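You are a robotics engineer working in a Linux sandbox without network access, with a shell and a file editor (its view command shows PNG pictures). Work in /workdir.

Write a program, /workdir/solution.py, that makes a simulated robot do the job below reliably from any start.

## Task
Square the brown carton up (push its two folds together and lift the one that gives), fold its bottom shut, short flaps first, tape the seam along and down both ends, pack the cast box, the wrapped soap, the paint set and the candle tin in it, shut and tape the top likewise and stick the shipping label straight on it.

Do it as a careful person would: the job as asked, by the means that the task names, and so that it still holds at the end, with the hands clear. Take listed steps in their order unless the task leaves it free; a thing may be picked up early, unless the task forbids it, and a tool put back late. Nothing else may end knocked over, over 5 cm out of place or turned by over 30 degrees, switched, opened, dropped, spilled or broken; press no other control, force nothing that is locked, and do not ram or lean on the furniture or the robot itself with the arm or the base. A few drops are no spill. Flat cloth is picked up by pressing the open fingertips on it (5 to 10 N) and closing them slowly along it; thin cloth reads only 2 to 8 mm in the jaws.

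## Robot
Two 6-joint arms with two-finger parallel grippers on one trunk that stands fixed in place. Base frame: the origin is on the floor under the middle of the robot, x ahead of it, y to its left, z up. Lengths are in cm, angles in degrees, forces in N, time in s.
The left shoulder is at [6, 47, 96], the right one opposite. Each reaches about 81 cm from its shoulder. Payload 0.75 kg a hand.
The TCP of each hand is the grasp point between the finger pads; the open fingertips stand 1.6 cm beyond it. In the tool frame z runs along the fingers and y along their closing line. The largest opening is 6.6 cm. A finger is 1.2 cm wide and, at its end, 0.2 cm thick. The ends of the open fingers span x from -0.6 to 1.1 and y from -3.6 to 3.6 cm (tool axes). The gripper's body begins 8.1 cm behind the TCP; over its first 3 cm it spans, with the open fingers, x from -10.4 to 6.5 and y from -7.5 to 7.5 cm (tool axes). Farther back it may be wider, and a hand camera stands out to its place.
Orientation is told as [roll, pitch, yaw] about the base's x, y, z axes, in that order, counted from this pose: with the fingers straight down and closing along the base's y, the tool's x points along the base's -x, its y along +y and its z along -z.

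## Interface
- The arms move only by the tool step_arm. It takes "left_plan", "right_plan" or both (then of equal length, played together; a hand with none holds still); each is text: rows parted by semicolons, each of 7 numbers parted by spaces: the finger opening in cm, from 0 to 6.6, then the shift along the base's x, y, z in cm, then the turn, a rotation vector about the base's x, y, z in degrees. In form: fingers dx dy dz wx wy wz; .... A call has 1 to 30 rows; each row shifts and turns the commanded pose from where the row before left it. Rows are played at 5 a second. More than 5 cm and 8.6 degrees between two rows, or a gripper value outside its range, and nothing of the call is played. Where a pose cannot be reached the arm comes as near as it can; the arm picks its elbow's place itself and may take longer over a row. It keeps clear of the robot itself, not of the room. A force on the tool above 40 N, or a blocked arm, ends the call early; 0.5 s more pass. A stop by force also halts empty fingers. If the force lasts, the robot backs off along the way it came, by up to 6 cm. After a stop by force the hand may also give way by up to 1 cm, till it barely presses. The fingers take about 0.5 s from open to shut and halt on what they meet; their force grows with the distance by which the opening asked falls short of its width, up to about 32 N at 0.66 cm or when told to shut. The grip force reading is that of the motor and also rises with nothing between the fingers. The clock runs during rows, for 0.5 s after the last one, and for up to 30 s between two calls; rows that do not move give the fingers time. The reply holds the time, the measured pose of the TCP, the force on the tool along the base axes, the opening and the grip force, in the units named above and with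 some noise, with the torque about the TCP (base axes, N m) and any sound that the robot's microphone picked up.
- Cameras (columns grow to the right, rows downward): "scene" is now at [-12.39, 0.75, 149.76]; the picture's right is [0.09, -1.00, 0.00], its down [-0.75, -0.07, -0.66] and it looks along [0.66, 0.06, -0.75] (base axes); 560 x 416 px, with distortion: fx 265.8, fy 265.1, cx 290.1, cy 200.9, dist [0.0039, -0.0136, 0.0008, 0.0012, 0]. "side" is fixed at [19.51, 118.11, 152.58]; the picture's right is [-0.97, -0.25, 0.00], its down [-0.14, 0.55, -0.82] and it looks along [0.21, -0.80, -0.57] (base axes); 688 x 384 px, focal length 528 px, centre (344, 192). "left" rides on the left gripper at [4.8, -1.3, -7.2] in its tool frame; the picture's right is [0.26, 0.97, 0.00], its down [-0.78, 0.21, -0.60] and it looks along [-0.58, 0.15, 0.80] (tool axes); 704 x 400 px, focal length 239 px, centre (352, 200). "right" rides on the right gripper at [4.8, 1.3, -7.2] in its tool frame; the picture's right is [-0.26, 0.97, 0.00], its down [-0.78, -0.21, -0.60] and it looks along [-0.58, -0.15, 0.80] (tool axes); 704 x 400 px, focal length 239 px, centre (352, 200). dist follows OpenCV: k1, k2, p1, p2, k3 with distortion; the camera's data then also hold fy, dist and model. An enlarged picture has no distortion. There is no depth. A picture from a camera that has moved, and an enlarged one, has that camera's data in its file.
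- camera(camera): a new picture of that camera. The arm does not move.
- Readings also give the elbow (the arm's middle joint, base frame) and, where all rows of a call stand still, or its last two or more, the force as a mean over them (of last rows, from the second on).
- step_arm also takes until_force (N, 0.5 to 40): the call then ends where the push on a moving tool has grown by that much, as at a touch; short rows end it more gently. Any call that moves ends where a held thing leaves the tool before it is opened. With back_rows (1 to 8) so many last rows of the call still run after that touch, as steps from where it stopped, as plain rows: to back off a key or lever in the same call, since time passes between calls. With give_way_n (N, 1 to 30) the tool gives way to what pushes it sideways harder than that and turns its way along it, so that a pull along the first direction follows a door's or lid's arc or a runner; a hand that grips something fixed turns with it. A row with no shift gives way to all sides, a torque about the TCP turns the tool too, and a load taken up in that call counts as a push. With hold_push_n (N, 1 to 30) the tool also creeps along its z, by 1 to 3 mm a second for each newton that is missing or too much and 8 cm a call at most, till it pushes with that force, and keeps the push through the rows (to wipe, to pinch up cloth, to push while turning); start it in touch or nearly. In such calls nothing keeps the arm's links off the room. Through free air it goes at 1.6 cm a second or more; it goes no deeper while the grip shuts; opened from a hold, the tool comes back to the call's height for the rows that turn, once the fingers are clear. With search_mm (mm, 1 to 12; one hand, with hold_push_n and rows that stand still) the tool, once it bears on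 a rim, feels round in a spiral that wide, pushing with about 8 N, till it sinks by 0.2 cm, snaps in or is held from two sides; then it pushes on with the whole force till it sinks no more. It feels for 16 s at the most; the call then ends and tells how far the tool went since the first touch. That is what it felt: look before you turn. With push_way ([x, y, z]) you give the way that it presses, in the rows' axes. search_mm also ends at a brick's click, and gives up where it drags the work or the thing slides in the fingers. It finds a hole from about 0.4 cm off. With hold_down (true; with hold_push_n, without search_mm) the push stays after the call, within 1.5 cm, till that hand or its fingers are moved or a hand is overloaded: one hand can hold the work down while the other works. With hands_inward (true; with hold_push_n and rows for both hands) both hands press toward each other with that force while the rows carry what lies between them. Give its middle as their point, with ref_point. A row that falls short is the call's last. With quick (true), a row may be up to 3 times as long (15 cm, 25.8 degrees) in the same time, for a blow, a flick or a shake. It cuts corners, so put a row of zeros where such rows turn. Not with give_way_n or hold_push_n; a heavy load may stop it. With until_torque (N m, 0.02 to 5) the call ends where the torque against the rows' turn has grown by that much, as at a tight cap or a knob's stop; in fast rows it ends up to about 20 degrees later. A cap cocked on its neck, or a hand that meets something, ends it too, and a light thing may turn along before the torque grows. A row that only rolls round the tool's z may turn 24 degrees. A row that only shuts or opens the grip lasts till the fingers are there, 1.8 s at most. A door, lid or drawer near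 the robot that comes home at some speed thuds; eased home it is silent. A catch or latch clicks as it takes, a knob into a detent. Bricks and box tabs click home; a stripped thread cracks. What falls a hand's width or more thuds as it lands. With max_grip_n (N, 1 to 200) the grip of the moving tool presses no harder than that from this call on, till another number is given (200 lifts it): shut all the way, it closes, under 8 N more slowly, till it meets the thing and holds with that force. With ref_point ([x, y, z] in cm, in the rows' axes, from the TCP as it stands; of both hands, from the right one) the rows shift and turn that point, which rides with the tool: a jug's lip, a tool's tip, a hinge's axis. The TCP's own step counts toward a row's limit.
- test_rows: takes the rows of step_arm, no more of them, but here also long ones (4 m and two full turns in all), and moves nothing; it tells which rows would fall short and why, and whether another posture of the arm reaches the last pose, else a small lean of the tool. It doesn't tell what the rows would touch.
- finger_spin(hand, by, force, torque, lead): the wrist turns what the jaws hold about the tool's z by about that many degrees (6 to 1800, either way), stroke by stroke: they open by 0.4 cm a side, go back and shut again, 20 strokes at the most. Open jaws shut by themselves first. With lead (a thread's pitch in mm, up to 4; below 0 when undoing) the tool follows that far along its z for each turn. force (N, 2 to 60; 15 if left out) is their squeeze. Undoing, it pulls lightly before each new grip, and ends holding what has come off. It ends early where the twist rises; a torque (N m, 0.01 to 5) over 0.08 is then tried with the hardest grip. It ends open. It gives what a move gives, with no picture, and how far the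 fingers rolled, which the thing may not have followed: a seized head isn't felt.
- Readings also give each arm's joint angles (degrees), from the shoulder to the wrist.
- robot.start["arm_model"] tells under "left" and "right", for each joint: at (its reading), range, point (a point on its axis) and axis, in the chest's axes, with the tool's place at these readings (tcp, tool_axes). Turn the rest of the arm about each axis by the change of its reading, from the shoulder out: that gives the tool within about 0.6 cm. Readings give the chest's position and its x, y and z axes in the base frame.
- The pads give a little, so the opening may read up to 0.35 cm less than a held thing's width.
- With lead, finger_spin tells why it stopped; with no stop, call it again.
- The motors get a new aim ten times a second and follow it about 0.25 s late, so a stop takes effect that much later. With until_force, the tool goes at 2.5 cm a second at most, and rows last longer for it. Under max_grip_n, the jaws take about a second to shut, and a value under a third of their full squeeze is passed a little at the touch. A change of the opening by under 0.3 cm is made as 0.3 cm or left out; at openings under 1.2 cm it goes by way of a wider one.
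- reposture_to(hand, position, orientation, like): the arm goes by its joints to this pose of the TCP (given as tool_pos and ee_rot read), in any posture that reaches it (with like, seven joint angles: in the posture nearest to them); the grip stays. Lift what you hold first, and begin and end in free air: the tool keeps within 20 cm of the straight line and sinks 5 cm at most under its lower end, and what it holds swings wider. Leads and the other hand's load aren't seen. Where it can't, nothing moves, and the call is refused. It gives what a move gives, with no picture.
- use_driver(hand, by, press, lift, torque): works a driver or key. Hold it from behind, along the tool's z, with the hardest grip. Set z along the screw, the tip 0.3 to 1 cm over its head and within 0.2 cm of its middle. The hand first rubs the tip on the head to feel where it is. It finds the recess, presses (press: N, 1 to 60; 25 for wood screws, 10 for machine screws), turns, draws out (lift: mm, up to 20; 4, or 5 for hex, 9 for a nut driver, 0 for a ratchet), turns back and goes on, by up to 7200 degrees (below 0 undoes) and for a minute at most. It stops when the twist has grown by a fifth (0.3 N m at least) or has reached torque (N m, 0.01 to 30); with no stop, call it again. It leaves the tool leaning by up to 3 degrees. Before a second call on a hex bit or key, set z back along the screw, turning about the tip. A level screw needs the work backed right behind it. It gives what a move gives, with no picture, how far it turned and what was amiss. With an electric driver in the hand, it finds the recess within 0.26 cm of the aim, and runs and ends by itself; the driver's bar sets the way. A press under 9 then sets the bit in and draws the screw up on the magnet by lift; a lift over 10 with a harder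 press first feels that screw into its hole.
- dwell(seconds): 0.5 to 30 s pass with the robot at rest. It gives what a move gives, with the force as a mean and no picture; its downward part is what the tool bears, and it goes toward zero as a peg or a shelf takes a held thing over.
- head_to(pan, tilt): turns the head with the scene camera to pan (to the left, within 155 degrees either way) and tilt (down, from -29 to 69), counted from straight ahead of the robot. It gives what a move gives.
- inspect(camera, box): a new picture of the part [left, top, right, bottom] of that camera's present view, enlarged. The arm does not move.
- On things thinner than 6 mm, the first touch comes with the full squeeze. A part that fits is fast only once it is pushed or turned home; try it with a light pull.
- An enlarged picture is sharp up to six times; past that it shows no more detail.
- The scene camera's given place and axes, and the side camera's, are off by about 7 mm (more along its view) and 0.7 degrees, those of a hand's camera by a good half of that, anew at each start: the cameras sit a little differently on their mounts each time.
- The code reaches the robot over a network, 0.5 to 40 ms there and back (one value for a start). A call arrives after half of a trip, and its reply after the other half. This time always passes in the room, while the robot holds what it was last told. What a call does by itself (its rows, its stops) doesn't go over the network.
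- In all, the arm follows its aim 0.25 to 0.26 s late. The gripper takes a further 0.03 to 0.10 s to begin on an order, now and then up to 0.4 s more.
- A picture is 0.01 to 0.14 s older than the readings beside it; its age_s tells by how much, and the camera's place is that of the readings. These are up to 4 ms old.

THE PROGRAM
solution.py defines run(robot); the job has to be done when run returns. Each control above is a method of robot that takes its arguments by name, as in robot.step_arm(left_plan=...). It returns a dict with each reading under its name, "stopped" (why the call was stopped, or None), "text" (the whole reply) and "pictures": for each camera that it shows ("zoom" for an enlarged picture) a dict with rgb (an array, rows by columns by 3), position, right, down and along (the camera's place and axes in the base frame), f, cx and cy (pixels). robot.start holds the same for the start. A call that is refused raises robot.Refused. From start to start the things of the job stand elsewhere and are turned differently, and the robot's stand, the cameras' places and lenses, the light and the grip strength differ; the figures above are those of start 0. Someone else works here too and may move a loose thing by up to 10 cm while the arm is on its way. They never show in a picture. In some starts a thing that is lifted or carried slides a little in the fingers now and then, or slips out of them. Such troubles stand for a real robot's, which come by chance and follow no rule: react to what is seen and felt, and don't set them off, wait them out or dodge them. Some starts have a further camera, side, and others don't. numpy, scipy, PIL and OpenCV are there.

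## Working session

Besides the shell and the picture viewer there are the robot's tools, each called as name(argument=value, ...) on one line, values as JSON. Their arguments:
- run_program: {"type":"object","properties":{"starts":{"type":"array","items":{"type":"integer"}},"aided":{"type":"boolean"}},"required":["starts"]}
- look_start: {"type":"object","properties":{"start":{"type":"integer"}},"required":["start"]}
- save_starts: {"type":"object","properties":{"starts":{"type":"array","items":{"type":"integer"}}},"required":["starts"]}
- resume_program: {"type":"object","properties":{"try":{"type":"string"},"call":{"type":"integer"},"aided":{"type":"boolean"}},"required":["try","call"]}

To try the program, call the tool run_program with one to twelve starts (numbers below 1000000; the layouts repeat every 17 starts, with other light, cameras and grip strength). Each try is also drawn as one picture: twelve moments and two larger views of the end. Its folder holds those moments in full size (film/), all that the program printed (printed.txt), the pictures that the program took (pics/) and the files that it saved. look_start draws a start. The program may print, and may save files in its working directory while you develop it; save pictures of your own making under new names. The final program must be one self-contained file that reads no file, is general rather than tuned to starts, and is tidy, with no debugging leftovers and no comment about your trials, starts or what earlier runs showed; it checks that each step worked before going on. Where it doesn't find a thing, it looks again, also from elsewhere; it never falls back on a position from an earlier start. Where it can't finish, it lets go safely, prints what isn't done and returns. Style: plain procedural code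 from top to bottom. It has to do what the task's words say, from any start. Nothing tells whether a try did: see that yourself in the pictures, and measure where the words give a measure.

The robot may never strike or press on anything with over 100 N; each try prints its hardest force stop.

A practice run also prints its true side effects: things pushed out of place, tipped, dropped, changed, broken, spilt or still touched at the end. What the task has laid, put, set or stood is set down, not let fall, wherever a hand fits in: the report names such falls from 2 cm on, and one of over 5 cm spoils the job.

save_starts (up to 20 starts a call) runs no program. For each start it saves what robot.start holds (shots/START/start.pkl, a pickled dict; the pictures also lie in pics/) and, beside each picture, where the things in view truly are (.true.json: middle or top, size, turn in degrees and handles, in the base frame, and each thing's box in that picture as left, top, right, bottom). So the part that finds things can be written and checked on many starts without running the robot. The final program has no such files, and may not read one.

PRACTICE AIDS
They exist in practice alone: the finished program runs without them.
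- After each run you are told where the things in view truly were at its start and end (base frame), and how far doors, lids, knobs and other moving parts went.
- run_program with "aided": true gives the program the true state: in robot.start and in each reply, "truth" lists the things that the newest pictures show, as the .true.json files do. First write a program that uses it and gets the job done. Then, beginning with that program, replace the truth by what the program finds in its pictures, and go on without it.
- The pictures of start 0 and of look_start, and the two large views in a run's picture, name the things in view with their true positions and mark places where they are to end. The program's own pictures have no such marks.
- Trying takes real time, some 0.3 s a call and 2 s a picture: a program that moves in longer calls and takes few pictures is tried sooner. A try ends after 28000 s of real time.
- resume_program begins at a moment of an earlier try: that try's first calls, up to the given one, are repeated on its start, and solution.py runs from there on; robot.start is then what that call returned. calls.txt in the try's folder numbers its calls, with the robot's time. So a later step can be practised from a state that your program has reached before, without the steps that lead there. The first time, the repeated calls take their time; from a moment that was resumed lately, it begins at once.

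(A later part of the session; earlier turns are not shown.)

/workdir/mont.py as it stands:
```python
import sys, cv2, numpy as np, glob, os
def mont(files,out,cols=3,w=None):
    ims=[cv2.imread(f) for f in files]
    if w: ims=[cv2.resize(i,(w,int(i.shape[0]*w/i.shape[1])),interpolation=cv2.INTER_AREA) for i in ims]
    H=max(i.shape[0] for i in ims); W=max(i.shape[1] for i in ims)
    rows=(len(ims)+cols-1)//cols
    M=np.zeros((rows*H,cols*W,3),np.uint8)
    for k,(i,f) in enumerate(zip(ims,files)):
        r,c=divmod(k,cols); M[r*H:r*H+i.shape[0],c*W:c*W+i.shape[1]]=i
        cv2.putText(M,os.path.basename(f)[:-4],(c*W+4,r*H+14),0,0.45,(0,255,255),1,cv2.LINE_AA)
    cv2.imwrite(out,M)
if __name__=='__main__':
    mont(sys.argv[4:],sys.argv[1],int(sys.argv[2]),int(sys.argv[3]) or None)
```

View /workdir/runs/106_start388/film.png

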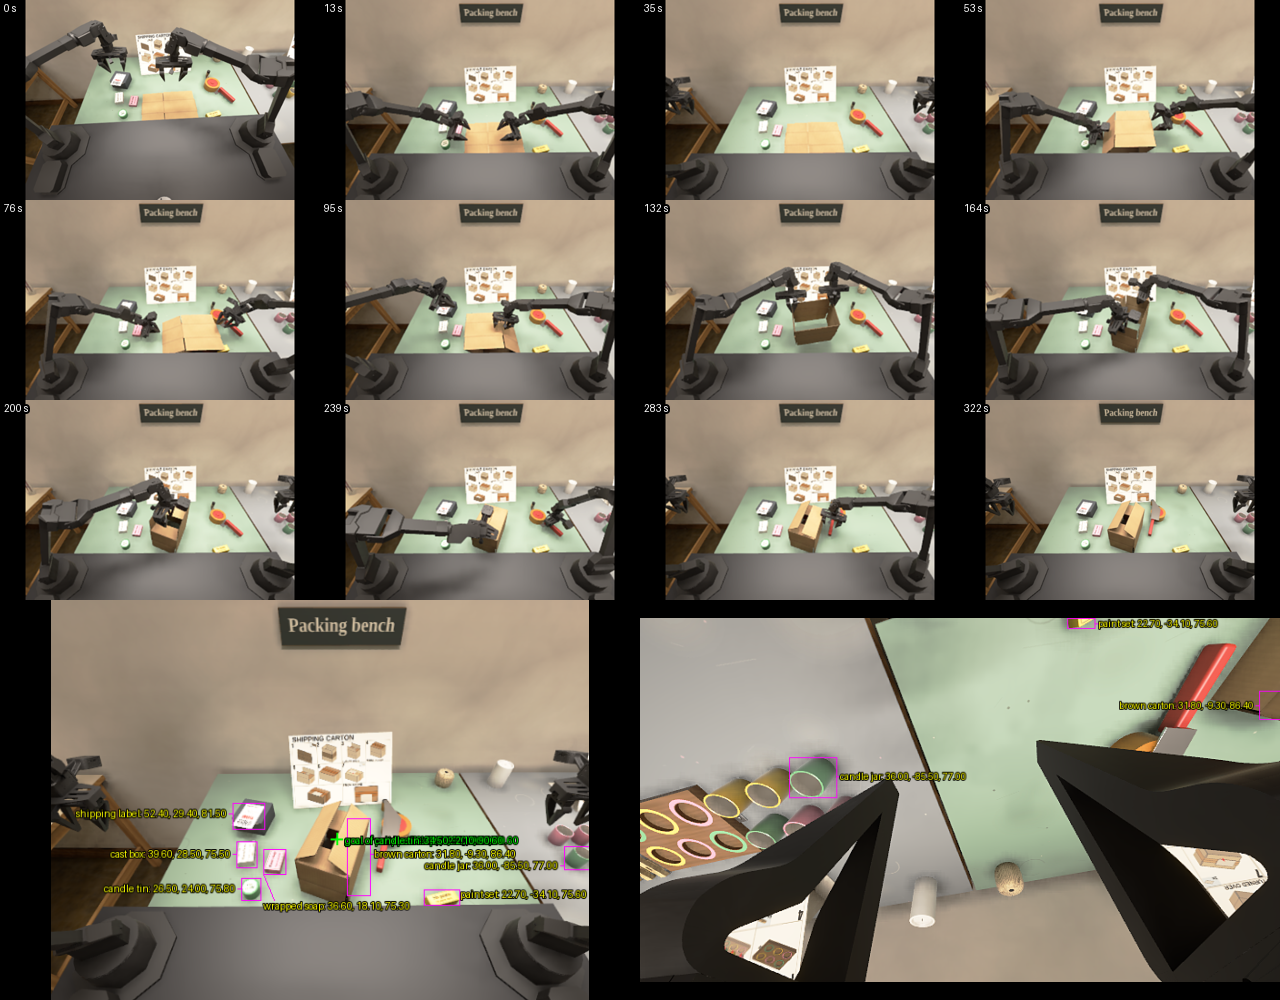

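View /workdir/runs/106_start391/film.png

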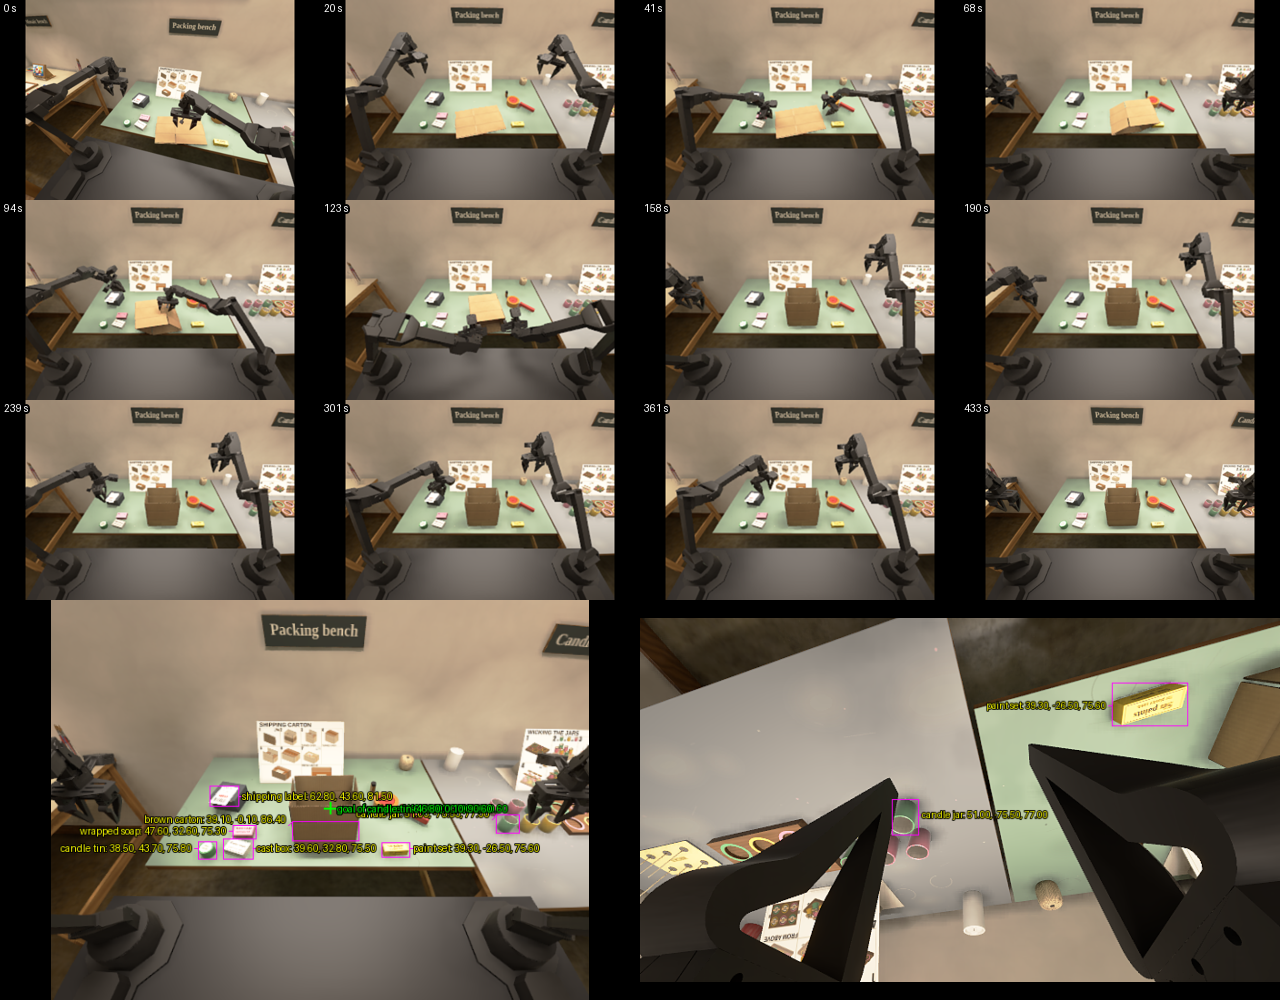

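```bash
cd /workdir && ls dev/src && wc -l dev/src/* && sed -n 55,130p runs/106_start391/calls.txt | tr '\n' ';' | sed 's/ s step_arm//g' ; echo; ls runs/106_start391/pics | grep png | tr '\n' ' '; grep -n "do not fold shut" dev/src/*; grep -n "lying right" dev/src/*; sed -n 85,125p runs/106_start388/calls.txt | tr '\n' ';' | sed 's/ s step_arm//g'; ls runs/106_start388/pics | grep png | tr '\n' ' '; ls runs/106_start388/film
```

```text
10_base.py
20_camera.py
30_cal.py
40_see.py
50_plan.py
60_square.py
70_flaps.py
80_tape.py
85_pack.py
90_label.py
99.py
  357 dev/src/10_base.py
   56 dev/src/20_camera.py
   84 dev/src/30_cal.py
  338 dev/src/40_see.py
   55 dev/src/50_plan.py
  281 dev/src/60_square.py
  239 dev/src/70_flaps.py
  282 dev/src/80_tape.py
  282 dev/src/85_pack.py
  103 dev/src/90_label.py
   49 dev/src/99.py
 2126 total
55 86.8;56 90.5;57 94.5;58 95.2;59 104.7 s dwell;60 107.6;61 108.5;62 112.9;63 112.9 s inspect;64 122.6;65 124.1;66 127.5;67 132.9;68 136.6;69 140.2;70 141.9;71 143.0;72 147.9;73 147.9 s inspect;74 149.0;75 149.0 s inspect;76 149.3 s inspect;77 158.2;78 158.2 s inspect;79 159.2;80 164.2;81 167.3;82 168.0;83 169.1;84 170.1;85 170.8;86 170.8 s inspect;87 171.1 s inspect;88 171.4 s inspect;89 171.8 s inspect;90 179.9;91 180.0 s inspect;92 181.0;93 185.9;94 188.8;95 189.6;96 190.7;97 191.6;98 192.4;99 192.4 s inspect;100 192.7 s inspect;101 193.0 s inspect;102 193.4 s inspect;103 201.0;104 201.0 s inspect;105 202.1;106 206.8;107 209.7;108 210.4;109 211.7;110 212.7;111 213.4;112 213.4 s inspect;113 213.7 s inspect;114 214.1 s inspect;115 214.4 s inspect;116 215.9;117 216.0 s inspect;118 217.2;119 218.1;120 218.8;121 218.8 s inspect;122 219.6 s inspect;123 226.8;124 226.8 s inspect;125 227.9;126 232.6;127 235.5;128 236.2;129 237.4;130 238.3;
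000_left.png 000_right.png 000_scene.png 000_side.png 002_scene.png 004_zoom.png 005_zoom.png 008_zoom.png 009_zoom.png 011_zoom.png 012_zoom.png 015_zoom.png 016_zoom.png 018_zoom.png 019_zoom.png 022_zoom.png 023_zoom.png 025_zoom.png 026_zoom.png 029_zoom.png 030_zoom.png 033_zoom.png 034_zoom.png 035_zoom.png 036_zoom.png 049_zoom.png 056_zoom.png 079_zoom.png 093_zoom.png 095_zoom.png 096_zoom.png 099_zoom.png 108_zoom.png 109_zoom.png 110_zoom.png 111_zoom.png 114_zoom.png 123_zoom.png 124_zoom.png 125_zoom.png 126_zoom.png 129_zoom.png 138_zoom.png 139_zoom.png 140_zoom.png 141_zoom.png 143_zoom.png 147_zoom.png 148_zoom.png 151_zoom.png 160_zoom.png 161_zoom.png 162_zoom.png 163_zoom.png 165_zoom.png 174_zoom.png 175_zoom.png 176_zoom.png 177_zoom.png 180_zoom.png 188_zoom.png 189_zoom.png 190_zoom.png 191_zoom.png 194_zoom.png 198_zoom.png 199_zoom.png 201_zoom.png 210_zoom.png 211_zoom.png 212_zoom.png 213_zoom.png 215_zoom.png 224_zoom.png 225_zoom.png 226_zoom.png 227_zoom.png 229_zoom.png 238_zoom.png 239_zoom.png 240_zoom.png 241_zoom.png 243_zoom.png 247_zoom.png 248_zoom.png 251_zoom.png 259_zoom.png 260_zoom.png 261_zoom.png 262_zoom.png 265_zoom.png 273_zoom.png 274_zoom.png 275_zoom.png 276_zoom.png 279_zoom.png 287_zoom.png 288_zoom.png 289_zoom.png 290_zoom.png 292_zoom.png 296_zoom.png 297_zoom.png dev/src/70_flaps.py:237:    raise Trouble("the flaps do not fold shut")
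dev/src/80_tape.py:120:    raise Trouble("I do not find the tape gun lying right")
85 177.7 s inspect;86 179.5;87 183.0;88 184.5;89 186.2;90 187.8;91 191.3 s dwell;92 192.8;93 195.1;94 199.9;95 202.2;96 206.1;97 206.1 s inspect;98 207.4;99 212.4;100 215.1;101 219.8;102 223.1;103 224.8;104 224.8 s inspect;105 229.5;106 233.4;107 233.4 s inspect;108 234.6;109 236.3;110 239.2;111 241.9;112 242.8;113 242.8 s inspect;114 245.8;115 247.1;116 248.4;117 254.5;118 256.3;119 257.6;120 258.9;121 264.0;122 264.0 s inspect;123 268.1;124 269.3;125 270.7;000_left.png 000_right.png 000_scene.png 000_side.png 002_scene.png 004_zoom.png 005_zoom.png 008_zoom.png 009_zoom.png 011_zoom.png 012_zoom.png 015_zoom.png 016_zoom.png 018_zoom.png 019_zoom.png 022_zoom.png 023_zoom.png 025_zoom.png 026_zoom.png 029_zoom.png 030_zoom.png 033_zoom.png 034_zoom.png 035_zoom.png 036_zoom.png 048_zoom.png 055_zoom.png 076_zoom.png 088_zoom.png 090_zoom.png 091_zoom.png 093_zoom.png 103_zoom.png 104_zoom.png 107_zoom.png 121_zoom.png 130_zoom.png 133_zoom.png 140_zoom.png 150_zoom.png 159_zoom.png 168_zoom.png 177_zoom.png 00_0s.png
01_13s.png
02_35s.png
03_53s.png
04_76s.png
05_95s.png
06_132s.png
07_164s.png
08_200s.png
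09_239s.png
10_283s.png
11_322s.png
```

```bash
cd /workdir && cat build; grep -n "^def " solution.py | tr '\n' ' ' | cut -c1-6000
```

```text
#!/usr/bin/env python3
"""build [final] | build [RUN STEP] [-u LAST]; lines ending in #dev are dropped from the final"""
import sys,glob,pickle,os,re
os.chdir('/workdir'); a=sys.argv[1:]
src=''.join(open(f).read() for f in sorted(glob.glob('dev/src/*.py')))
clean=''.join(l for l in src.splitlines(True) if not l.rstrip().endswith('#dev')).rstrip()+'\n'
open('dev/sol.py','w').write(clean)
if a==['final']: open('solution.py','w').write(clean); compile(clean,'s','exec'); print('final',len(clean.splitlines()),'lines'); sys.exit()
until=None; resume=None; exp=''
if '-x' in a: i=a.index('-x'); exp=open(a[i+1]).read(); a=a[:i]+a[i+2:]
if '-u' in a: i=a.index('-u'); until=int(a[i+1]); a=a[:i]+a[i+2:]
if a:
    run=os.path.basename(sorted(glob.glob('runs/'+a[0]+('' if '_' in a[0] else '*')))[0]); resume=(run,int(a[1]))
    print('try',run,'call',pickle.load(open('runs/%s/ck/%02d.pkl'%resume,'rb'))['n'])
src+='\nimport sys; sys.path.insert(0,"/workdir/dev")\nfrom spy import log,st,D,flaps,drive\nexec(open("/workdir/dev/extra.py").read())\ndef run(robot): drive(robot,globals(),%r,%r)\n'%(resume,until)
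src+=exp
compile(src,'s','exec'); open('solution.py','w').write(src)
28:def turn(vector): 32:def turn_of(R): 36:def cos_sin(angle): 40:def rx(angle): 45:def ry(angle): 50:def rz(angle): 55:def wrap(angle, period=360): 59:def spot(place, u, v, z): 64:def lean(heading, dip, roll=0): 69:def shifted(pose, by): 73:def raised(poses, cm): 77:def backed(pose, cm): 92:def forward(h, q): 102:def inverse(h, pose): 116:def stretch(h, pose): 120:def reach(h, pose): 126:def within_reach(h, tip, heading, dips): 134:def read_joints(h): 140:def where(h): 144:def opening(h): 148:def behind(h): 153:def ask(control, **arguments): 161:def anchor(h): 167:def rows_for(h, path): 179:def play(paths, **options): 194:def press(left=None, right=None, cm=0.8, degrees=5, **options): 208:def move(left=None, right=None, cm=2.5, **options): 216:def arrive(**poses): 225:def lift(cm, *hands): 229:def back_off(ways): 233:def jaws(force=200, **widths): 238:def per_hand(steps): 244:def grid(xs, ys, zs): 254:def hand_points(pose, width, load=()): 260:def clearance(points, blocks): 268:def apart(a, b): 272:def joint_path(h, poses): 284:def route(h, goal, others): 310:def travel(**goals): 333:def clear_of_trunk(h, pose): 341:def park(*hands): 345:def put_back(h): 362:def corrected(picture, error=None): 369:def project(picture, points): 374:def on_level(picture, pixels, z): 380:def zoom(point, radius): 392:def aim_head(pan, tilt): 399:def begin(robot): 422:def slopes(picture, blur=1.0): 428:def finger_shift(picture, pose, sides, cm): 448:def finger_end(pose, side): 452:def arm_pose(errors, h, q): 456:def sight_fingers(shots, errors, groups, cm): 466:def fingertip_misses(errors, sightings): 475:def solve_errors(sightings, errors): 483:def calibrate(): 511:def cuboid(length, width, bottom, top, u=0, v=0): 515:def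 drum(radius, bottom, top, u=0, v=0): 540:def named(point, radius): 563:def view(point, radius, shown=None): 577:def view_things(point, radius): 585:def outline(picture, points): 589:def hide(picture, points): 593:def frames(places): 603:def placed(points, place): 608:def pixels_at(picture, points, places): 615:def inner_points(picture, shape, place): 628:def rim_points(picture, shape, place): 641:def depth_in(picture, corners, points): 647:def mean_shown(values, shown, hidden): 652:def colour_fit(picture, parts, places, hidden=DOUBTED): 665:def edge_points(picture, shape, place, inner=True): 682:def edge_fit(picture, points, ways, places): 692:def around(place, cm, step, degrees, turn_step): 697:def best_of(places, fit): 701:def colour_points(picture, shape, place): 705:def fit_at(picture, shape, place, hidden=DOUBTED): 709:def locate(picture, shape, near, cm, degrees): 732:def look_over_table(): 748:def note(name, place): 755:def forget(name): 765:def survey(side, last=()): 785:def survey_again(side): 799:def look_again(name): 813:def check_things(): 821:def come_to(name, poses_at): 832:def slack(steps, least=-99, **widths): 845:def floor_room(points, places): 853:def sheet(length, width, zs, v=0): 857:def choose(options, room_of, enough=2.0): 869:def least_of(least, *rooms): 879:def places_near(place, headings): 892:def across(place, v): 896:def tube_shape(angle): 902:def see_tube(near, cm, degrees): 918:def at_left_fold(place, u, dip, gap=0): 922:def first_left_dip(place, u, right_hand): 927:def under_right_fold(place, angle, gap=0): 938:def astride_right_fold(place, angle, gap=0): 947:def side_flaps(place, dip, tipped, out=0): 954:def to_side_flaps(place): 958:def dragging(place, h): 962:def plan_squaring(risen, right_hand, may_drag): 984:def drag_flat_carton(place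): 994:def walls_have_risen(place): 1001:def touch_table(poses, hands): 1012:def raise_walls(place, tube, u, risen, right_hand): 1049:def fold_walls_over(tube): 1065:def square_up(): 1091:def standing_up(place, dip, count, lag=34): 1099:def plan_standing(): 1112:def tip_up(): 1140:def stand_on_end(): 1159:def carton_shape(angles): 1170:def carton_block(place): 1176:def note_carton(place=None, **flaps): 1182:def find_carton(cm, degrees): 1187:def follow_carton(): 1194:def see_carton(*other_flaps): 1211:def moved(a, b): 1215:def come_to_carton(poses_at): 1224:def pinching(place, up=0): 1232:def way_room(place, least): 1239:def shift_carton(place, meanwhile=None): 1260:def place_for(room_of, headings): 1266:def bring_carton(room_of, headings): 1275:def at_short_flaps(place, angle, reach_out=3.4, up=0): 1284:def over_long_flap(angle): 1291:def at_long_flap(place, h, angle): 1296:def bracing(place): 1300:def holding_seam(place, angle): 1306:def folding_room(place, least): 1312:def crease_short_flaps(first): 1331:def fold_long_flaps(): 1373:def fold_shut(room_of): 1402:def gun_frames(slips): 1408:def see_gun(swing=4): 1432:def with_gun(place, stops, aside=0): 1445:def pinning(place): 1449:def taping_room(place, least): 1459:def on_gun_handle(place): 1464:def turn_gun_over(place): 1482:def find_gun(): 1499:def lay_gun_down(): 1506:def take_gun(astray=False): 1529:def stroke(stops, aside=0, cm=0.6): 1538:def along_seam(us, deeper): 1545:def start_strip(deeper): 1564:def end_strip(): 1578:def pin_carton(): 1584:def tape_seam(deeper): 1616:def tape_seen(hinge): 1631:def shut_and_tape(room_of): 1658:def rolled_axes(place, rolled): 1662:def at_corners(place, z, dip, rolled=0, squeeze=1.2): 1669:def lifting(middle, count): 1674:def rolling(middle, count): 1678:def lowering(middle, end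, dip, count): 1683:def upright_place(end): 1687:def plan_turning(): 1705:def roll_over(): 1722:def turn_over(): 1742:def spreading(place, angle): 1747:def into_carton(place, name): 1757:def jaw_width(name): 1761:def holds_on(name, place): 1780:def best_hold(holds, carton): 1785:def picking_room(name): 1791:def stowing_room(name): 1795:def spreading_room(place, least): 1800:def first_and_later(first, *later): 1811:def spread_left_flap(): 1821:def pick_up(name): 1850:def set_aside(name): 1872:def stow(name): 1889:def pack_one(name, *later): 1909:def pack(): 1933:def at_label(place, depth, up=0): 1939:def laying_label(place, slope): 1945:def on_label(place, u, 
```

```bash
cd /workdir && cat dev/src/70_flaps.py
```

```text
# ---------------------------------------------------------------- the standing carton
# Its place has u toward the robot and v to the right. Flap angles count inward from upright.
BOTTOM_UP, UPRIGHT = 90.85, 83.4  # heights of the short flaps' hinges
STANDING = sheet(22.6, 15.6, (TABLE + 0.5, TABLE + 9.5))


def carton_shape(angles):
    shape = [("brown", cuboid(22.4, 15.5, TABLE, angles["hinge"] + 0.45))]
    for name, axis, side in (("short", 0, 1), ("short", 0, -1), ("left", 1, -1), ("right", 1, 1)):
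        c, s = cos_sin(angles[name])
        if c > 0.3:
            corners = np.array([(side * ((11.15, 7.7)[axis] - r * s), w * (7.4, 11.0)[axis], angles["hinge"] + 0.35 * axis + r * c)
                                for r in (-2, FLAP) for w in (-1, 1)])
            shape.append(("brown", corners[:, (axis, 1 - axis, 2)]))
    return shape


def carton_block(place):
    corners = np.vstack([corners for _, corners in carton_shape(S.flaps)])
    low, high = corners.min(axis=0), corners.max(axis=0)
    return across(place, (low[1] + high[1]) / 2), 11.3, (high[1] - low[1]) / 2, high[2]


def note_carton(place=None, **flaps):
    S.flaps.update(flaps)
    S.carton = S.carton if place is None else np.array(place, float)
    S.blocks["carton"], S.standing = carton_block(S.carton), True


def find_carton(cm, degrees):
    place, fit = locate(view(spot(S.carton, 0, 0, TABLE + 9), 17 + cm), carton_shape(S.flaps), S.carton, cm, degrees)
    log('  carton', place, true_carton(place), '%.2f' % fit, flaps())  #dev
    return place, fit


def follow_carton():
    """Look how far the carton has slid under the hands."""
    place, fit = find_carton(2, 6)
    if fit > 0.7:
        note_carton(place)


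def see_carton(*other_flaps):
    """Look for the carton with the hands out of the way, first where and as it should be."""
    park()
    found = []
    for cm, degrees in ((3, 8), (14, 45), (20, 90)):
        picture = view(spot(S.carton, 0, 0, TABLE + 10), 18 + cm)
        for angles in (S.flaps, *[S.flaps | other for other in other_flaps]):
            found.append((*locate(picture, carton_shape(angles), S.carton, cm, degrees), angles))
            log('  carton', found[-1][0], true_carton(found[-1][0]), '%.2f' % found[-1][1], *list(angles.values())[1:], flaps())  #dev
        place, fit, angles = max(found, key=lambda one: one[1])
        if fit > 0.88:
            break
    if fit < 0.75:
        raise Trouble("the carton does not stand as it should")
    note_carton(place, **angles)
    check_things()


def moved(a, b):
    return np.hypot(*(a - b)[:2]) > 1.3 or abs(wrap(a[2] - b[2], 180)) > 5


def come_to_carton(poses_at):
    """Bring the hands to poses at the carton and look again from there, as it may have been moved meanwhile."""
    before = S.carton
    travel(**poses_at(before))
    if moved(find_carton(11, 15)[0], before):
        see_carton()
        travel(**poses_at(S.carton))


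def pinching(place, up=0):
    """The right hand on the right flap; but a carton that is open at both ends shears, and takes a hand on each short flap."""
    if S.flaps["hinge"] == UPRIGHT or S.flaps["short"] > 30:
        return {"right": (spot(place, 0, HALF_WIDTH, S.flaps["hinge"] + 4.2 + up), lean(place[2] + 180, 90))}
    return {h: within_reach(h, spot(place, s * HALF_LENGTH, 0, BOTTOM_UP + 3 + up), place[2] + 90 * s, range(70, 111, 8))
            for h, s in SIDE.items()}


def way_room(place, least):
    """The room for shifting the carton to a place."""
    way = np.linspace(S.carton, place, 6)
    return least_of(least, lambda: place[0] - S.table_x[0] - 7, lambda: floor_room(STANDING, way[2:]) + 0.5,
                    lambda: slack([pinching(p, 1) for p in way[2::3]] + [pinching(place, 6.5)], least))


def shift_carton(place, meanwhile=None):
    """Take the carton to a place: two hands carry it, one slides it."""
    hands = list(pinching(place))
    if "left" not in hands:
        park("left")
    S.width.update({h: OPEN for h in hands})
    flap_lean = FLAP / 2 * cos_sin(S.flaps["right"])[1]
    come_to_carton(lambda p: pinching(across(p, -flap_lean), 6.5))
    move(**per_hand([pinching(across(S.carton, -flap_lean)), pinching(S.carton)]), cm=1.5)
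    for h in hands:
        jaws(force=12 if h == "left" else 22, **{h: 0})  # the left pads give where the hands' dips change unlike
    st('pinched', *hands)  #dev
    way = [pinching(p, 1.2 * (len(hands) - 1)) for p in np.linspace(S.carton, place, 9)]
    press(**per_hand(way + [pinching(place)]), cm=1, degrees=4)
    st('shifted', *hands)  #dev
    note_carton(place)
    if meanwhile:
        meanwhile()
    jaws(**{h: 4 for h in hands})
    move(**pinching(place, 6.5), cm=2)
    see_carton()


def place_for(room_of, headings):
    """A place where some work has room and to which the carton can be slid."""
    options = [(0, S.carton)] + [(0.7 + 0.3 * cost, place) for cost, place in places_near(S.carton, headings)]
    return choose(options, lambda place, least: least_of(least, lambda: room_of(place, least), lambda: way_room(place, least)))[0]


def bring_carton(room_of, headings):
    for _ in range(3):
        place = place_for(room_of, headings)
        if not moved(place, S.carton):
            return
        shift_carton(place)


# ---------------------------------------------------------------- folding the flaps
def at_short_flaps(place, angle, reach_out=3.4, up=0):
    """Open hands astride the end walls, the inner fingers on the short flaps; above the long flaps they may lean to reach."""
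    c, s = cos_sin(angle)
    radius = np.interp(angle, (60, 130), (5.5, 4.5))
    dips = np.linspace(76, np.interp(radius * c + up, (1.5, 5, 11), (76, 55, 42)), 8)
    return {h: within_reach(h, spot(place, side * (HALF_LENGTH - radius * s + reach_out), 1.5 * side,
                                    S.flaps["hinge"] + radius * c + up), place[2] + 90 * side, dips) for h, side in SIDE.items()}


def over_long_flap(angle):
    """Distance from the seam and height of a fingertip on a long flap."""
    c, s = cos_sin(angle)
    gap = 0.2 + 0.85 * abs(cos_sin(angle - 45)[1])
    return HALF_WIDTH - 6 * s + gap * c, S.flaps["hinge"] + 0.35 + 6 * c + gap * s


def at_long_flap(place, h, angle):
    v, z = over_long_flap(angle)
    return spot(place, 0, -SIDE[h] * v, z), lean(place[2] + 90 * SIDE[h], 45)


def bracing(place):
    return spot(place, 0, -8.4, UPRIGHT - 1), lean(place[2] + 90, 45)


def holding_seam(place, angle):
    """The left hand at the near end, one finger on the left flap; when that is shut the other is on the right one."""
    v, z = over_long_flap(angle)
    return spot(place, 7.5, 1.6 - v, z), lean(place[2] + 180, 55)


def folding_room(place, least):
    steps = [{h: at_long_flap(place, h, angle) for h in HANDS} for angle in (105, 40, -25)]
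    steps += [at_short_flaps(place, angle) for angle in (-20, 70, 130)] + [{"left": holding_seam(place, a)} for a in (20, 105)]
    return slack(steps, least - 0.5) + 0.5


def crease_short_flaps(first):
    """Fold both short flaps in from an angle and pinch them against the end walls, so that they stay down."""
    S.width.update(left=OPEN, right=OPEN)
    come_to_carton(lambda place: at_short_flaps(place, first, up=6))
    swept = (move(**at_short_flaps(S.carton, first), cm=1.5)
             and press(**per_hand([at_short_flaps(S.carton, angle) for angle in range(first + 10, 131, 10)]), cm=1.1)
             and max(np.linalg.norm(behind(h)) for h in HANDS) < 1.5)
    st('130')  #dev
    if swept:
        for width, reach_out in ((4.5, 2.6), (2.6, 2.8), (1, 3.0)):
            S.width.update(left=width, right=width)
            press(**at_short_flaps(S.carton, 130, reach_out, -0.5), cm=0.2, max_grip_n=20)
        ask("dwell", seconds=3)
        st('creased')  #dev
        S.width.update(left=OPEN, right=OPEN)
        press(**at_short_flaps(S.carton, 130, 1.8, -0.3), cm=0.3, max_grip_n=200)
    move(**per_hand([at_short_flaps(S.carton, 130, 1.8, up) for up in (4.5, 9, 14)]), cm=1.8)
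    note_carton(short=95 if swept else 40)
    return swept


def fold_long_flaps():
    """Fold both long flaps and leave the left hand on the seam; tells whether they have come down."""
    def arc(h, first=-25):
        return [at_long_flap(S.carton, h, angle) for angle in (*range(first, 106, 10), 108)]

    def outside(place):
        return {h: shifted(at_long_flap(place, h, min(-25, S.flaps[h] - 20)), rz(place[2]) @ (0, -2.5 * SIDE[h], 1)) for h in HANDS}

    def is_down(h):
        return np.all(np.abs(where(h)[0] - at_long_flap(S.carton, h, 93)[0]) < (2.8, 2.8, 0.95))

    S.width.update(left=OPEN, right=OPEN)
    come_to_carton(outside)
    if S.flaps["hinge"] == UPRIGHT:  # the spread flap is too soft to stand against the other one
        move(left=bracing(S.carton), cm=1.2)
        arrive(right=arc("right")[0])
        press(right=arc("right"), cm=1.1)
        st('right', pos=True)  #dev
        if is_down("right"):
            press(left=arc("left", -45), cm=1.1)
    else:
        arrive(**{h: arc(h)[0] for h in HANDS})
        press(**{h: arc(h) for h in HANDS}, cm=1.1)
    st('long', pos=True)  #dev
    if not all(is_down(h) for h in HANDS):
        move(**{h: [backed(where(h), 9), shifted(backed(where(h), 11), 4 * UP)] for h in HANDS}, cm=1.5)
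        note_carton(short=70, **{h: 10 for h in HANDS if S.flaps[h] >= 0})
        return False
    press(left=[at_long_flap(S.carton, "left", angle) for angle in range(90, -1, -10)], cm=1.3)
    S.width["left"] = 3.2
    move(left=[shifted(S.goal["left"], rz(S.carton[2]) @ (2, -3, 5)), shifted(holding_seam(S.carton, 10), 5 * UP),
               holding_seam(S.carton, 10)])
    press(left=[holding_seam(S.carton, angle) for angle in range(20, 111, 10)], cm=1)
    move(right=shifted(where("right"), rz(S.carton[2]) @ (0, 5, 7)), cm=1.5)
    st('held', 'left', pos=True)  #dev
    if where("left")[0][2] > S.flaps["hinge"] + 1.9:
        back_off({"left": 9 * UP})
        note_carton(left=50, right=50)
        return False
    note_carton(left=90, right=90)
    S.busy = {"left"}
    follow_carton()
    return True


def fold_shut(room_of):
    for first in (-20, -40, -40, -40):
        if S.flaps["right"] < 45:
            bring_carton(room_of, range(145, 176, 5))
        if (S.flaps["short"] > 80 or crease_short_flaps(first)) and fold_long_flaps():
            return
        see_carton({"short": 0}, {"right": 38}, *[{"left": left, "right": right} for left, right in ((0, 0), (38, 0), (50, 50))])
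    raise Trouble("the flaps do not fold shut")
```

```bash
cd /workdir && cat dev/src/80_tape.py
```

```text
# ---------------------------------------------------------------- taping
# Lifted by its handle, the gun swings between the fingers till the handle's end rests on the hand.
# Its slip, a turn and a shift in its own frame, tells how far it is from that rest.
ROLLER, GRIP = np.array([14.15, -5.05, 0.1]), np.array([-5.3, -1.72, -1.4])
GUN_IN_HAND = rx(180) @ ry(48)
GUN_UPRIGHT = np.array([[0, -1, 0], [0, 0, 1], [-1, 0, 0]])
GUN = np.vstack([drum(5.45, -2.6, 2.6, 3.8, 0.75)[::3], cuboid(3, 5.5, -2.8, 2.8, 14, -3.6), cuboid(2, 2.2, -1.7, 1.7, -14.4, -1.72)])
HELD_GUN = (GUN - GRIP) @ GUN_IN_HAND.T - TCP_TO_TIP
# The stroke: the roller's u and its height over the seam, then the gun's forward lean.
BEFORE_FAR_END = [(-15.5, 3, 14), (-14.3, -4.8, 2)]
UP_FAR_END = [(-9.1, -4.8, 2), (-9.1, -2.2, 4), (-9.3, 0.5, 7)]
OVER_FAR_EDGE = [(-11, 3.2, 8)]
ONTO_SEAM = [(-9.6, 2.4, 8), (-9.3, -0.8, 8)]
ALONG_SEAM = [(-10, -4), (-2, 3.5), (5, 10.9)]
ROUND_NEAR_EDGE = [(12.6, 1.7, 40), (13.9, 1.5, 75)]
DOWN_NEAR_END = [(13.8, -1.1, 75), (10.6, -1.1, 75), (10.6, -3.6, 68)]
TEAR_OFF = [(14, -3, 70), (15, 0.6, 50), (16, 8, 35)]


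def gun_frames(slips):
    tip, R = where("right")
    axes = R @ GUN_IN_HAND @ turn(slips[..., :3])
    return np.concatenate([axes, (tip - R @ TCP_TO_TIP)[:, None] + axes @ (slips[..., 3:] - GRIP)[..., None]], axis=-1)


def see_gun(swing=4):
    """Measure the gun's slip, which may have changed by about so many degrees of swing; tells whether it was seen."""
    if opening("right") < 1.2:
        raise Snag
    slip, spread, usual = S.slip, np.array([3, swing, 3, 0.4, 0.15, 0.3]), np.array([8, 40, 8, 1, 0.4, 0.6])
    frame = gun_frames(slip)
    picture = named(placed(np.array([1, -1, 0]), frame), 17)
    picture["colours"][cv2.erode(np.uint8(picture["colours"] == list(COLOURS).index("dark")), np.ones((7, 7))) > 0] = 255
    shape = GUN_PARTS[int(frame[:, 2] @ (picture["eye"] - frame[:, 3]) < 12):]
    draws = np.random.default_rng(0).normal(size=(9, 1500, 6))
    for i, draw in enumerate(draws):
        slips = slip + spread * draw
        frame, tried = gun_frames(slip), gun_frames(slips)
        fit = colour_fit(picture, inner_points(picture, shape, frame), tried, IGNORED) - 0.03 * ((slips / usual) ** 2).sum(axis=1)
        if i:
            fit += 2 * edge_fit(picture, *edge_points(picture, shape + [("dark", drum(1.2, -2.6, 2.6, *ROLLER[:2]))], frame), tried)
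        best = slips[np.argsort(fit)[-30:]]
        slip, spread = best.mean(axis=0), 0.3 * spread + 0.8 * best.std(axis=0)
    fit = fit_at(picture, shape, gun_frames(slip))
    if fit > 0.45:
        S.slip = slip
    gun_report('saw %.2f' % fit)  #dev
    return fit > 0.45


def with_gun(place, stops, aside=0):
    """The hand's poses that hold the roller flat and at these stops, as far as the wrist can make up for the slip."""
    for share in (1, 0.5, 0):
        poses = []
        for u, height, forward_lean in stops:
            R = rz(place[2]) @ ry(forward_lean) @ GUN_UPRIGHT @ turn((0, 2, 0) - share * S.slip[:3]) @ GUN_IN_HAND.T
            roller = R @ GUN_IN_HAND @ turn(S.slip[:3]) @ (ROLLER - GRIP + S.slip[3:])
            poses.append((spot(place, u, aside - 0.3, S.flaps["hinge"] + 0.55 + height) - roller + R @ TCP_TO_TIP, R))
        if not S.slip.any() or min(reach("right", pose) for pose in poses) > 3:
            break
    return poses


def pinning(place):
    return spot(place, -3, -5.3, S.flaps["hinge"] + 1.2), lean(place[2] + 90, 45)


def taping_room(place, least):
    """The room for the stroke; it counts for less where the gun comes to rest on the robot's deck at the near end."""
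    far, near = with_gun(place, BEFORE_FAR_END), with_gun(place, [(3.5, 0, 10), (11, 0, 10)] + DOWN_NEAR_END[1:])
    return least_of(least, lambda: place[0] - S.table_x[0] - 8,
                    lambda: max(clearance(near[-1][0] + HELD_GUN @ near[-1][1].T, [ROOM["deck"]]) - 0.5, 0.9),
                    lambda: slack([{"left": pinning(place)}] + [{"right": pose} for pose in far], least),
                    lambda: slack([{"right": pose} for pose in near], least - 1) + 1,
                    lambda: floor_room(hand_points(far[1], 2, [HELD_GUN]), [(0, 0, 0)]))


def on_gun_handle(place):
    poses = [(spot(place, GRIP[0] + 0.3, GRIP[1], TABLE + 0.45), lean(place[2] + 180 + twist, 90)) for twist in (0, 3, 6, 9)]
    return next((pose for pose in poses if reach("right", pose) > 5), poses[-1])


def turn_gun_over(place):
    """Let the overturned gun hang from the end of its handle and lay it down the other way, where it belongs."""
    def over_rest(u, height, dip):
        return spot(S.gun_rest, u - 12.8, GRIP[1], TABLE + height), lean(S.gun_rest[2] + 183, dip)

    holds = [(spot(place, -12.8, -GRIP[1], TABLE + 0.8), lean(place[2] + twist, 90)) for twist in (0, 8, -8)]
    hold = next((pose for pose in holds if reach("right", pose) > 3), holds[0])
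    S.width["right"] = OPEN
    if travel(right=shifted(hold, 9 * UP)) and arrive(right=shifted(hold, 5 * UP)) and move(right=hold, cm=1):
        jaws(force=15, right=0)
        st('end', 'right'); log(D.truth['red tape gun'])  #dev
        if opening("right") > 1.6 and press(right=[shifted(hold, rz(place[2]) @ way) for way in ((2, 0, 12), (9, 0, 25), (13, 0, 31))], cm=1.5):
            st('hangs', 'right'); zoom(where('right')[0] - 10 * UP, 25); log(D.truth['red tape gun'])  #dev
            jaws(right=0)
            play({"right": joint_path("right", [S.goal["right"], over_rest(15, 33, 100), over_rest(24, 31, 125)])})
            st('over', 'right'); zoom(where('right')[0] - 10 * UP, 25); log(D.truth['red tape gun'])  #dev
            press(right=[over_rest(*stop) for stop in ((12, 22, 110), (4.5, 14, 100), (0, 2, 90))], cm=1.2)
            st('laid', 'right'); zoom(where('right')[0], 25); log(D.truth['red tape gun'])  #dev
    jaws(right=OPEN)
    back_off({"right": 8 * UP})


def find_gun():
    """Look for the gun wherever it may have fallen, and have it lie on its plate."""
    for _ in range(4):
        park("right")
        near = np.mean(S.table_x) + 2, -38, 0
        picture = view_things(spot(near, 0, 0, TABLE + 2), 28)
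        (place, fit), (other, other_fit) = (locate(picture, shape, near, 28, 180) for shape in (SHAPES["tape gun"], OVERTURNED_GUN))
        log('  gun', place, true_error('tape gun', place), '%.2f' % fit, other, '%.2f' % other_fit)  #dev
        if fit > max(other_fit, 0.55):
            note("tape gun", place)
            return
        if other_fit > 0.55:
            turn_gun_over(other)
        else:
            park()
    raise Trouble("I do not find the tape gun lying right")


def lay_gun_down():
    S.slip = np.zeros(6)
    put_back("right")
    note("tape gun", S.gun_rest)
    find_gun()


def take_gun(astray=False):
    """Lift the gun in a light grip, which lets it swing to its rest, and then hold it hard."""
    for i, force in enumerate((15, 12, 12, 10)):
        S.width["right"] = OPEN
        come_to("tape gun", lambda place: {"right": shifted(on_gun_handle(place), 9 * UP)})
        place = S.places["tape gun"]
        if not (astray or i) and np.hypot(*(place - S.gun_rest)[:2]) > 4:
            S.gun_rest = place
        if move(right=shifted(on_gun_handle(place), 5 * UP)) and move(right=on_gun_handle(place), cm=1):
            jaws(force=force, right=0)
            st('gun', 'right')  #dev
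            if 1.6 < opening("right") < 2.8 and lift(22, "right") and jaws(right=0) and opening("right") > 1.6:
                S.load["right"], S.taken_from["right"] = [HELD_GUN], (shifted(on_gun_handle(S.gun_rest), 0.5 * UP), 22, 1)
                forget("tape gun")
                if (see_gun(18) and S.slip[1] > -14) or astray:
                    return
                lay_gun_down()
                continue
        jaws(right=OPEN)
        back_off({"right": 8 * UP})
        find_gun()
    raise Trouble("I cannot take the tape gun")


def stroke(stops, aside=0, cm=0.6):
    """Draw the gun through some stops; tells what was heard: a rip as tape comes off the roll, a snap as it tears."""
    S.heard = ""
    drawn = press(right=with_gun(S.carton, stops, aside), cm=cm, degrees=3)
    gun_report(str(stops[-1]))  #dev
    if not drawn or opening("right") < 1.2 or np.linalg.norm(behind("right")) > 3.2:
        raise Snag
    return S.heard


def along_seam(us, deeper):
    """Draw the roller, which has come down on the seam, along it with a firm push, and deeper where that has faded."""
    height = placed(ROLLER, gun_frames(S.slip))[2] - S.flaps["hinge"] - 0.55
    deeper += 0.4 * (S.reply["right_force"][2] < 2)
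    return stroke([(u, np.clip(height - 1.9, -1.6, 0.2) - deeper, 9) for u in us], cm=0.8)


def start_strip(deeper):
    """Tape up the far end and onto the seam, harder each time till it takes there in one piece; tells whether it did."""
    for harder, aside in ((0, 0), (0.5, 0), (0.7, -0.9), (0.7, 0.9), (1.1, 0)):
        if harder:
            lift(8, "right")
        travel(right=with_gun(S.carton, BEFORE_FAR_END)[0])
        see_gun()
        arrive(right=with_gun(S.carton, BEFORE_FAR_END, aside)[1])
        gun_report('pre')  #dev
        up = [(u + harder, height, forward_lean + 3 * harder) for u, height, forward_lean in UP_FAR_END]
        took = "rip" in stroke(up[:2], aside, cm=0.45)
        stroke(up[2:], aside, cm=0.45)
        stroke(OVER_FAR_EDGE)
        see_gun()
        arrive(right=with_gun(S.carton, ONTO_SEAM)[0])
        if "snap" not in S.heard + stroke(ONTO_SEAM[1:]) + along_seam(ALONG_SEAM[0], deeper) and took:
            return True
    return False


def end_strip():
    """Tape round the near edge and down that end, to one side if need be, and tear the tape off; tells whether it took."""
    stroke(ROUND_NEAR_EDGE)
    for aside in (-0.4, -1.2, 0.5):
        see_gun()
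        arrive(right=with_gun(S.carton, DOWN_NEAR_END, aside)[0])
        gun_report('near')  #dev
        took = "rip" in stroke(DOWN_NEAR_END[1:], aside, cm=0.4)
        if took:
            break
        stroke([TEAR_OFF[0], ROUND_NEAR_EDGE[-1]], cm=0.9)
    stroke(TEAR_OFF, cm=0.9)
    return took


def pin_carton():
    S.width["left"] = OPEN
    move(left=[shifted(pinning(S.carton), 4 * UP), shifted(pinning(S.carton), 0.8 * UP)], cm=1.8)
    press(left=shifted(pinning(S.carton), -1.8 * UP), cm=0.7)
    st('pinned', 'left')  #dev


def tape_seam(deeper):
    """With the left hand on the shut flaps, tape from the far end to the near one; tells whether each end took it."""
    take_gun()
    ends, astride = np.zeros(2, bool), opening("left") < 5
    try:
        ends[0] = start_strip(deeper)
        if astride:
            lift(4, "left")
            S.width["left"] = OPEN
            move(left=(spot(S.carton, 4, -14, S.flaps["hinge"] + 7), lean(S.carton[2] + 110, 42)))
        follow_carton()
        may_tip = S.carton[0] - S.table_x[0] < HALF_LENGTH + 1
        if astride and may_tip:
            pin_carton()
        for us in ALONG_SEAM[1:]:
            see_gun()
            along_seam(us, deeper)
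        if astride and not may_tip:
            pin_carton()
        ends[1] = end_strip()
    except Snag:
        log('SNAG')  #dev
        back_off({"right": 10 * UP})
    lift(6, "left")
    S.busy = set()
    park("left")
    lay_gun_down()
    if np.hypot(*(S.places["tape gun"] - S.gun_rest)[:2]) > 3.5 or abs(wrap(S.places["tape gun"][2] - S.gun_rest[2])) > 22:
        take_gun(astray=True)
        lay_gun_down()
    return ends


def tape_seen(hinge):
    """Which spots along the seam are more orange than the card beside them, and which down the near end differ from it."""
    top = hinge + 0.55
    picture = zoom(spot(S.carton, 2, 0, top - 2), 14)
    image = np.log(cv2.GaussianBlur(picture["rgb"].astype(np.float32), (0, 0), 1.5) + 4)

    def contrast(u, z):
        lines = [pixels_at(picture, grid((u,), np.linspace(*vs, 12), (z,)), S.carton[None]) for vs in ((-1.7, 1.7), (-4.6, -3.2), (3.2, 4.6))]
        middle, left, right = (np.median(cv2.remap(image, *line, cv2.INTER_LINEAR)[0], axis=0) for line in lines)
        return middle - (left + right) / 2

    log('  tape', np.array([contrast(u, top) @ (1, 0, -1) for u in np.linspace(-10, 10, 11)]), np.array([np.abs(contrast(11.3, top - d)).max() for d in (1.5, 2.5, 3.5, 4.5, 5.5)]))  #dev
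    return ([contrast(u, top) @ (1, 0, -1) > 0.28 for u in np.linspace(-10, 10, 15)]
            + [np.abs(contrast(11.3, top - down)).max() > 0.055 for down in (1.5, 2.5)])


def shut_and_tape(room_of):
    """Fold the upper flaps shut and tape them, again and harder where the tape has gaps."""
    ends = np.zeros(2, bool)
    for deeper in (0, 0.3, 0.7, 1):
        if S.flaps["left"] == S.flaps["right"] == 90:
            S.width["left"] = OPEN
            come_to_carton(lambda place: {"left": shifted(pinning(place), 7 * UP)})
            pin_carton()
            S.busy = {"left"}
        else:
            fold_shut(room_of)
        ends |= tape_seam(deeper)
        see_carton({"left": 50}, {"right": 50}, {"left": 50, "right": 50})
        taped = all(tape_seen(S.flaps["hinge"]))
        if S.flaps["left"] == S.flaps["right"] == 90 and ends.all() and taped:
            return
    if min(S.flaps["left"], S.flaps["right"]) < 90:
        raise Trouble("the tape does not hold the flaps")
    S.doubts.append("the %s tape may have gaps" % ("top" if S.flaps["hinge"] == UPRIGHT else "bottom"))
```

```bash
cd /workdir && P=runs/106_start391/pics; Q=runs/106_start388/pics; python3 mont.py v/a.png 6 260 $P/093_zoom.png $P/095_zoom.png $P/096_zoom.png $P/099_zoom.png $P/108_zoom.png $P/109_zoom.png $P/110_zoom.png $P/111_zoom.png $P/114_zoom.png $P/123_zoom.png $P/129_zoom.png $P/143_zoom.png $Q/107_zoom.png $Q/121_zoom.png $Q/130_zoom.png $Q/133_zoom.png $Q/140_zoom.png $Q/150_zoom.png $Q/159_zoom.png $Q/168_zoom.png $Q/177_zoom.png runs/106_start388/film/09_239s.png runs/106_start388/film/10_283s.png runs/106_start391/film/07*
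```

```text
(no output)
```

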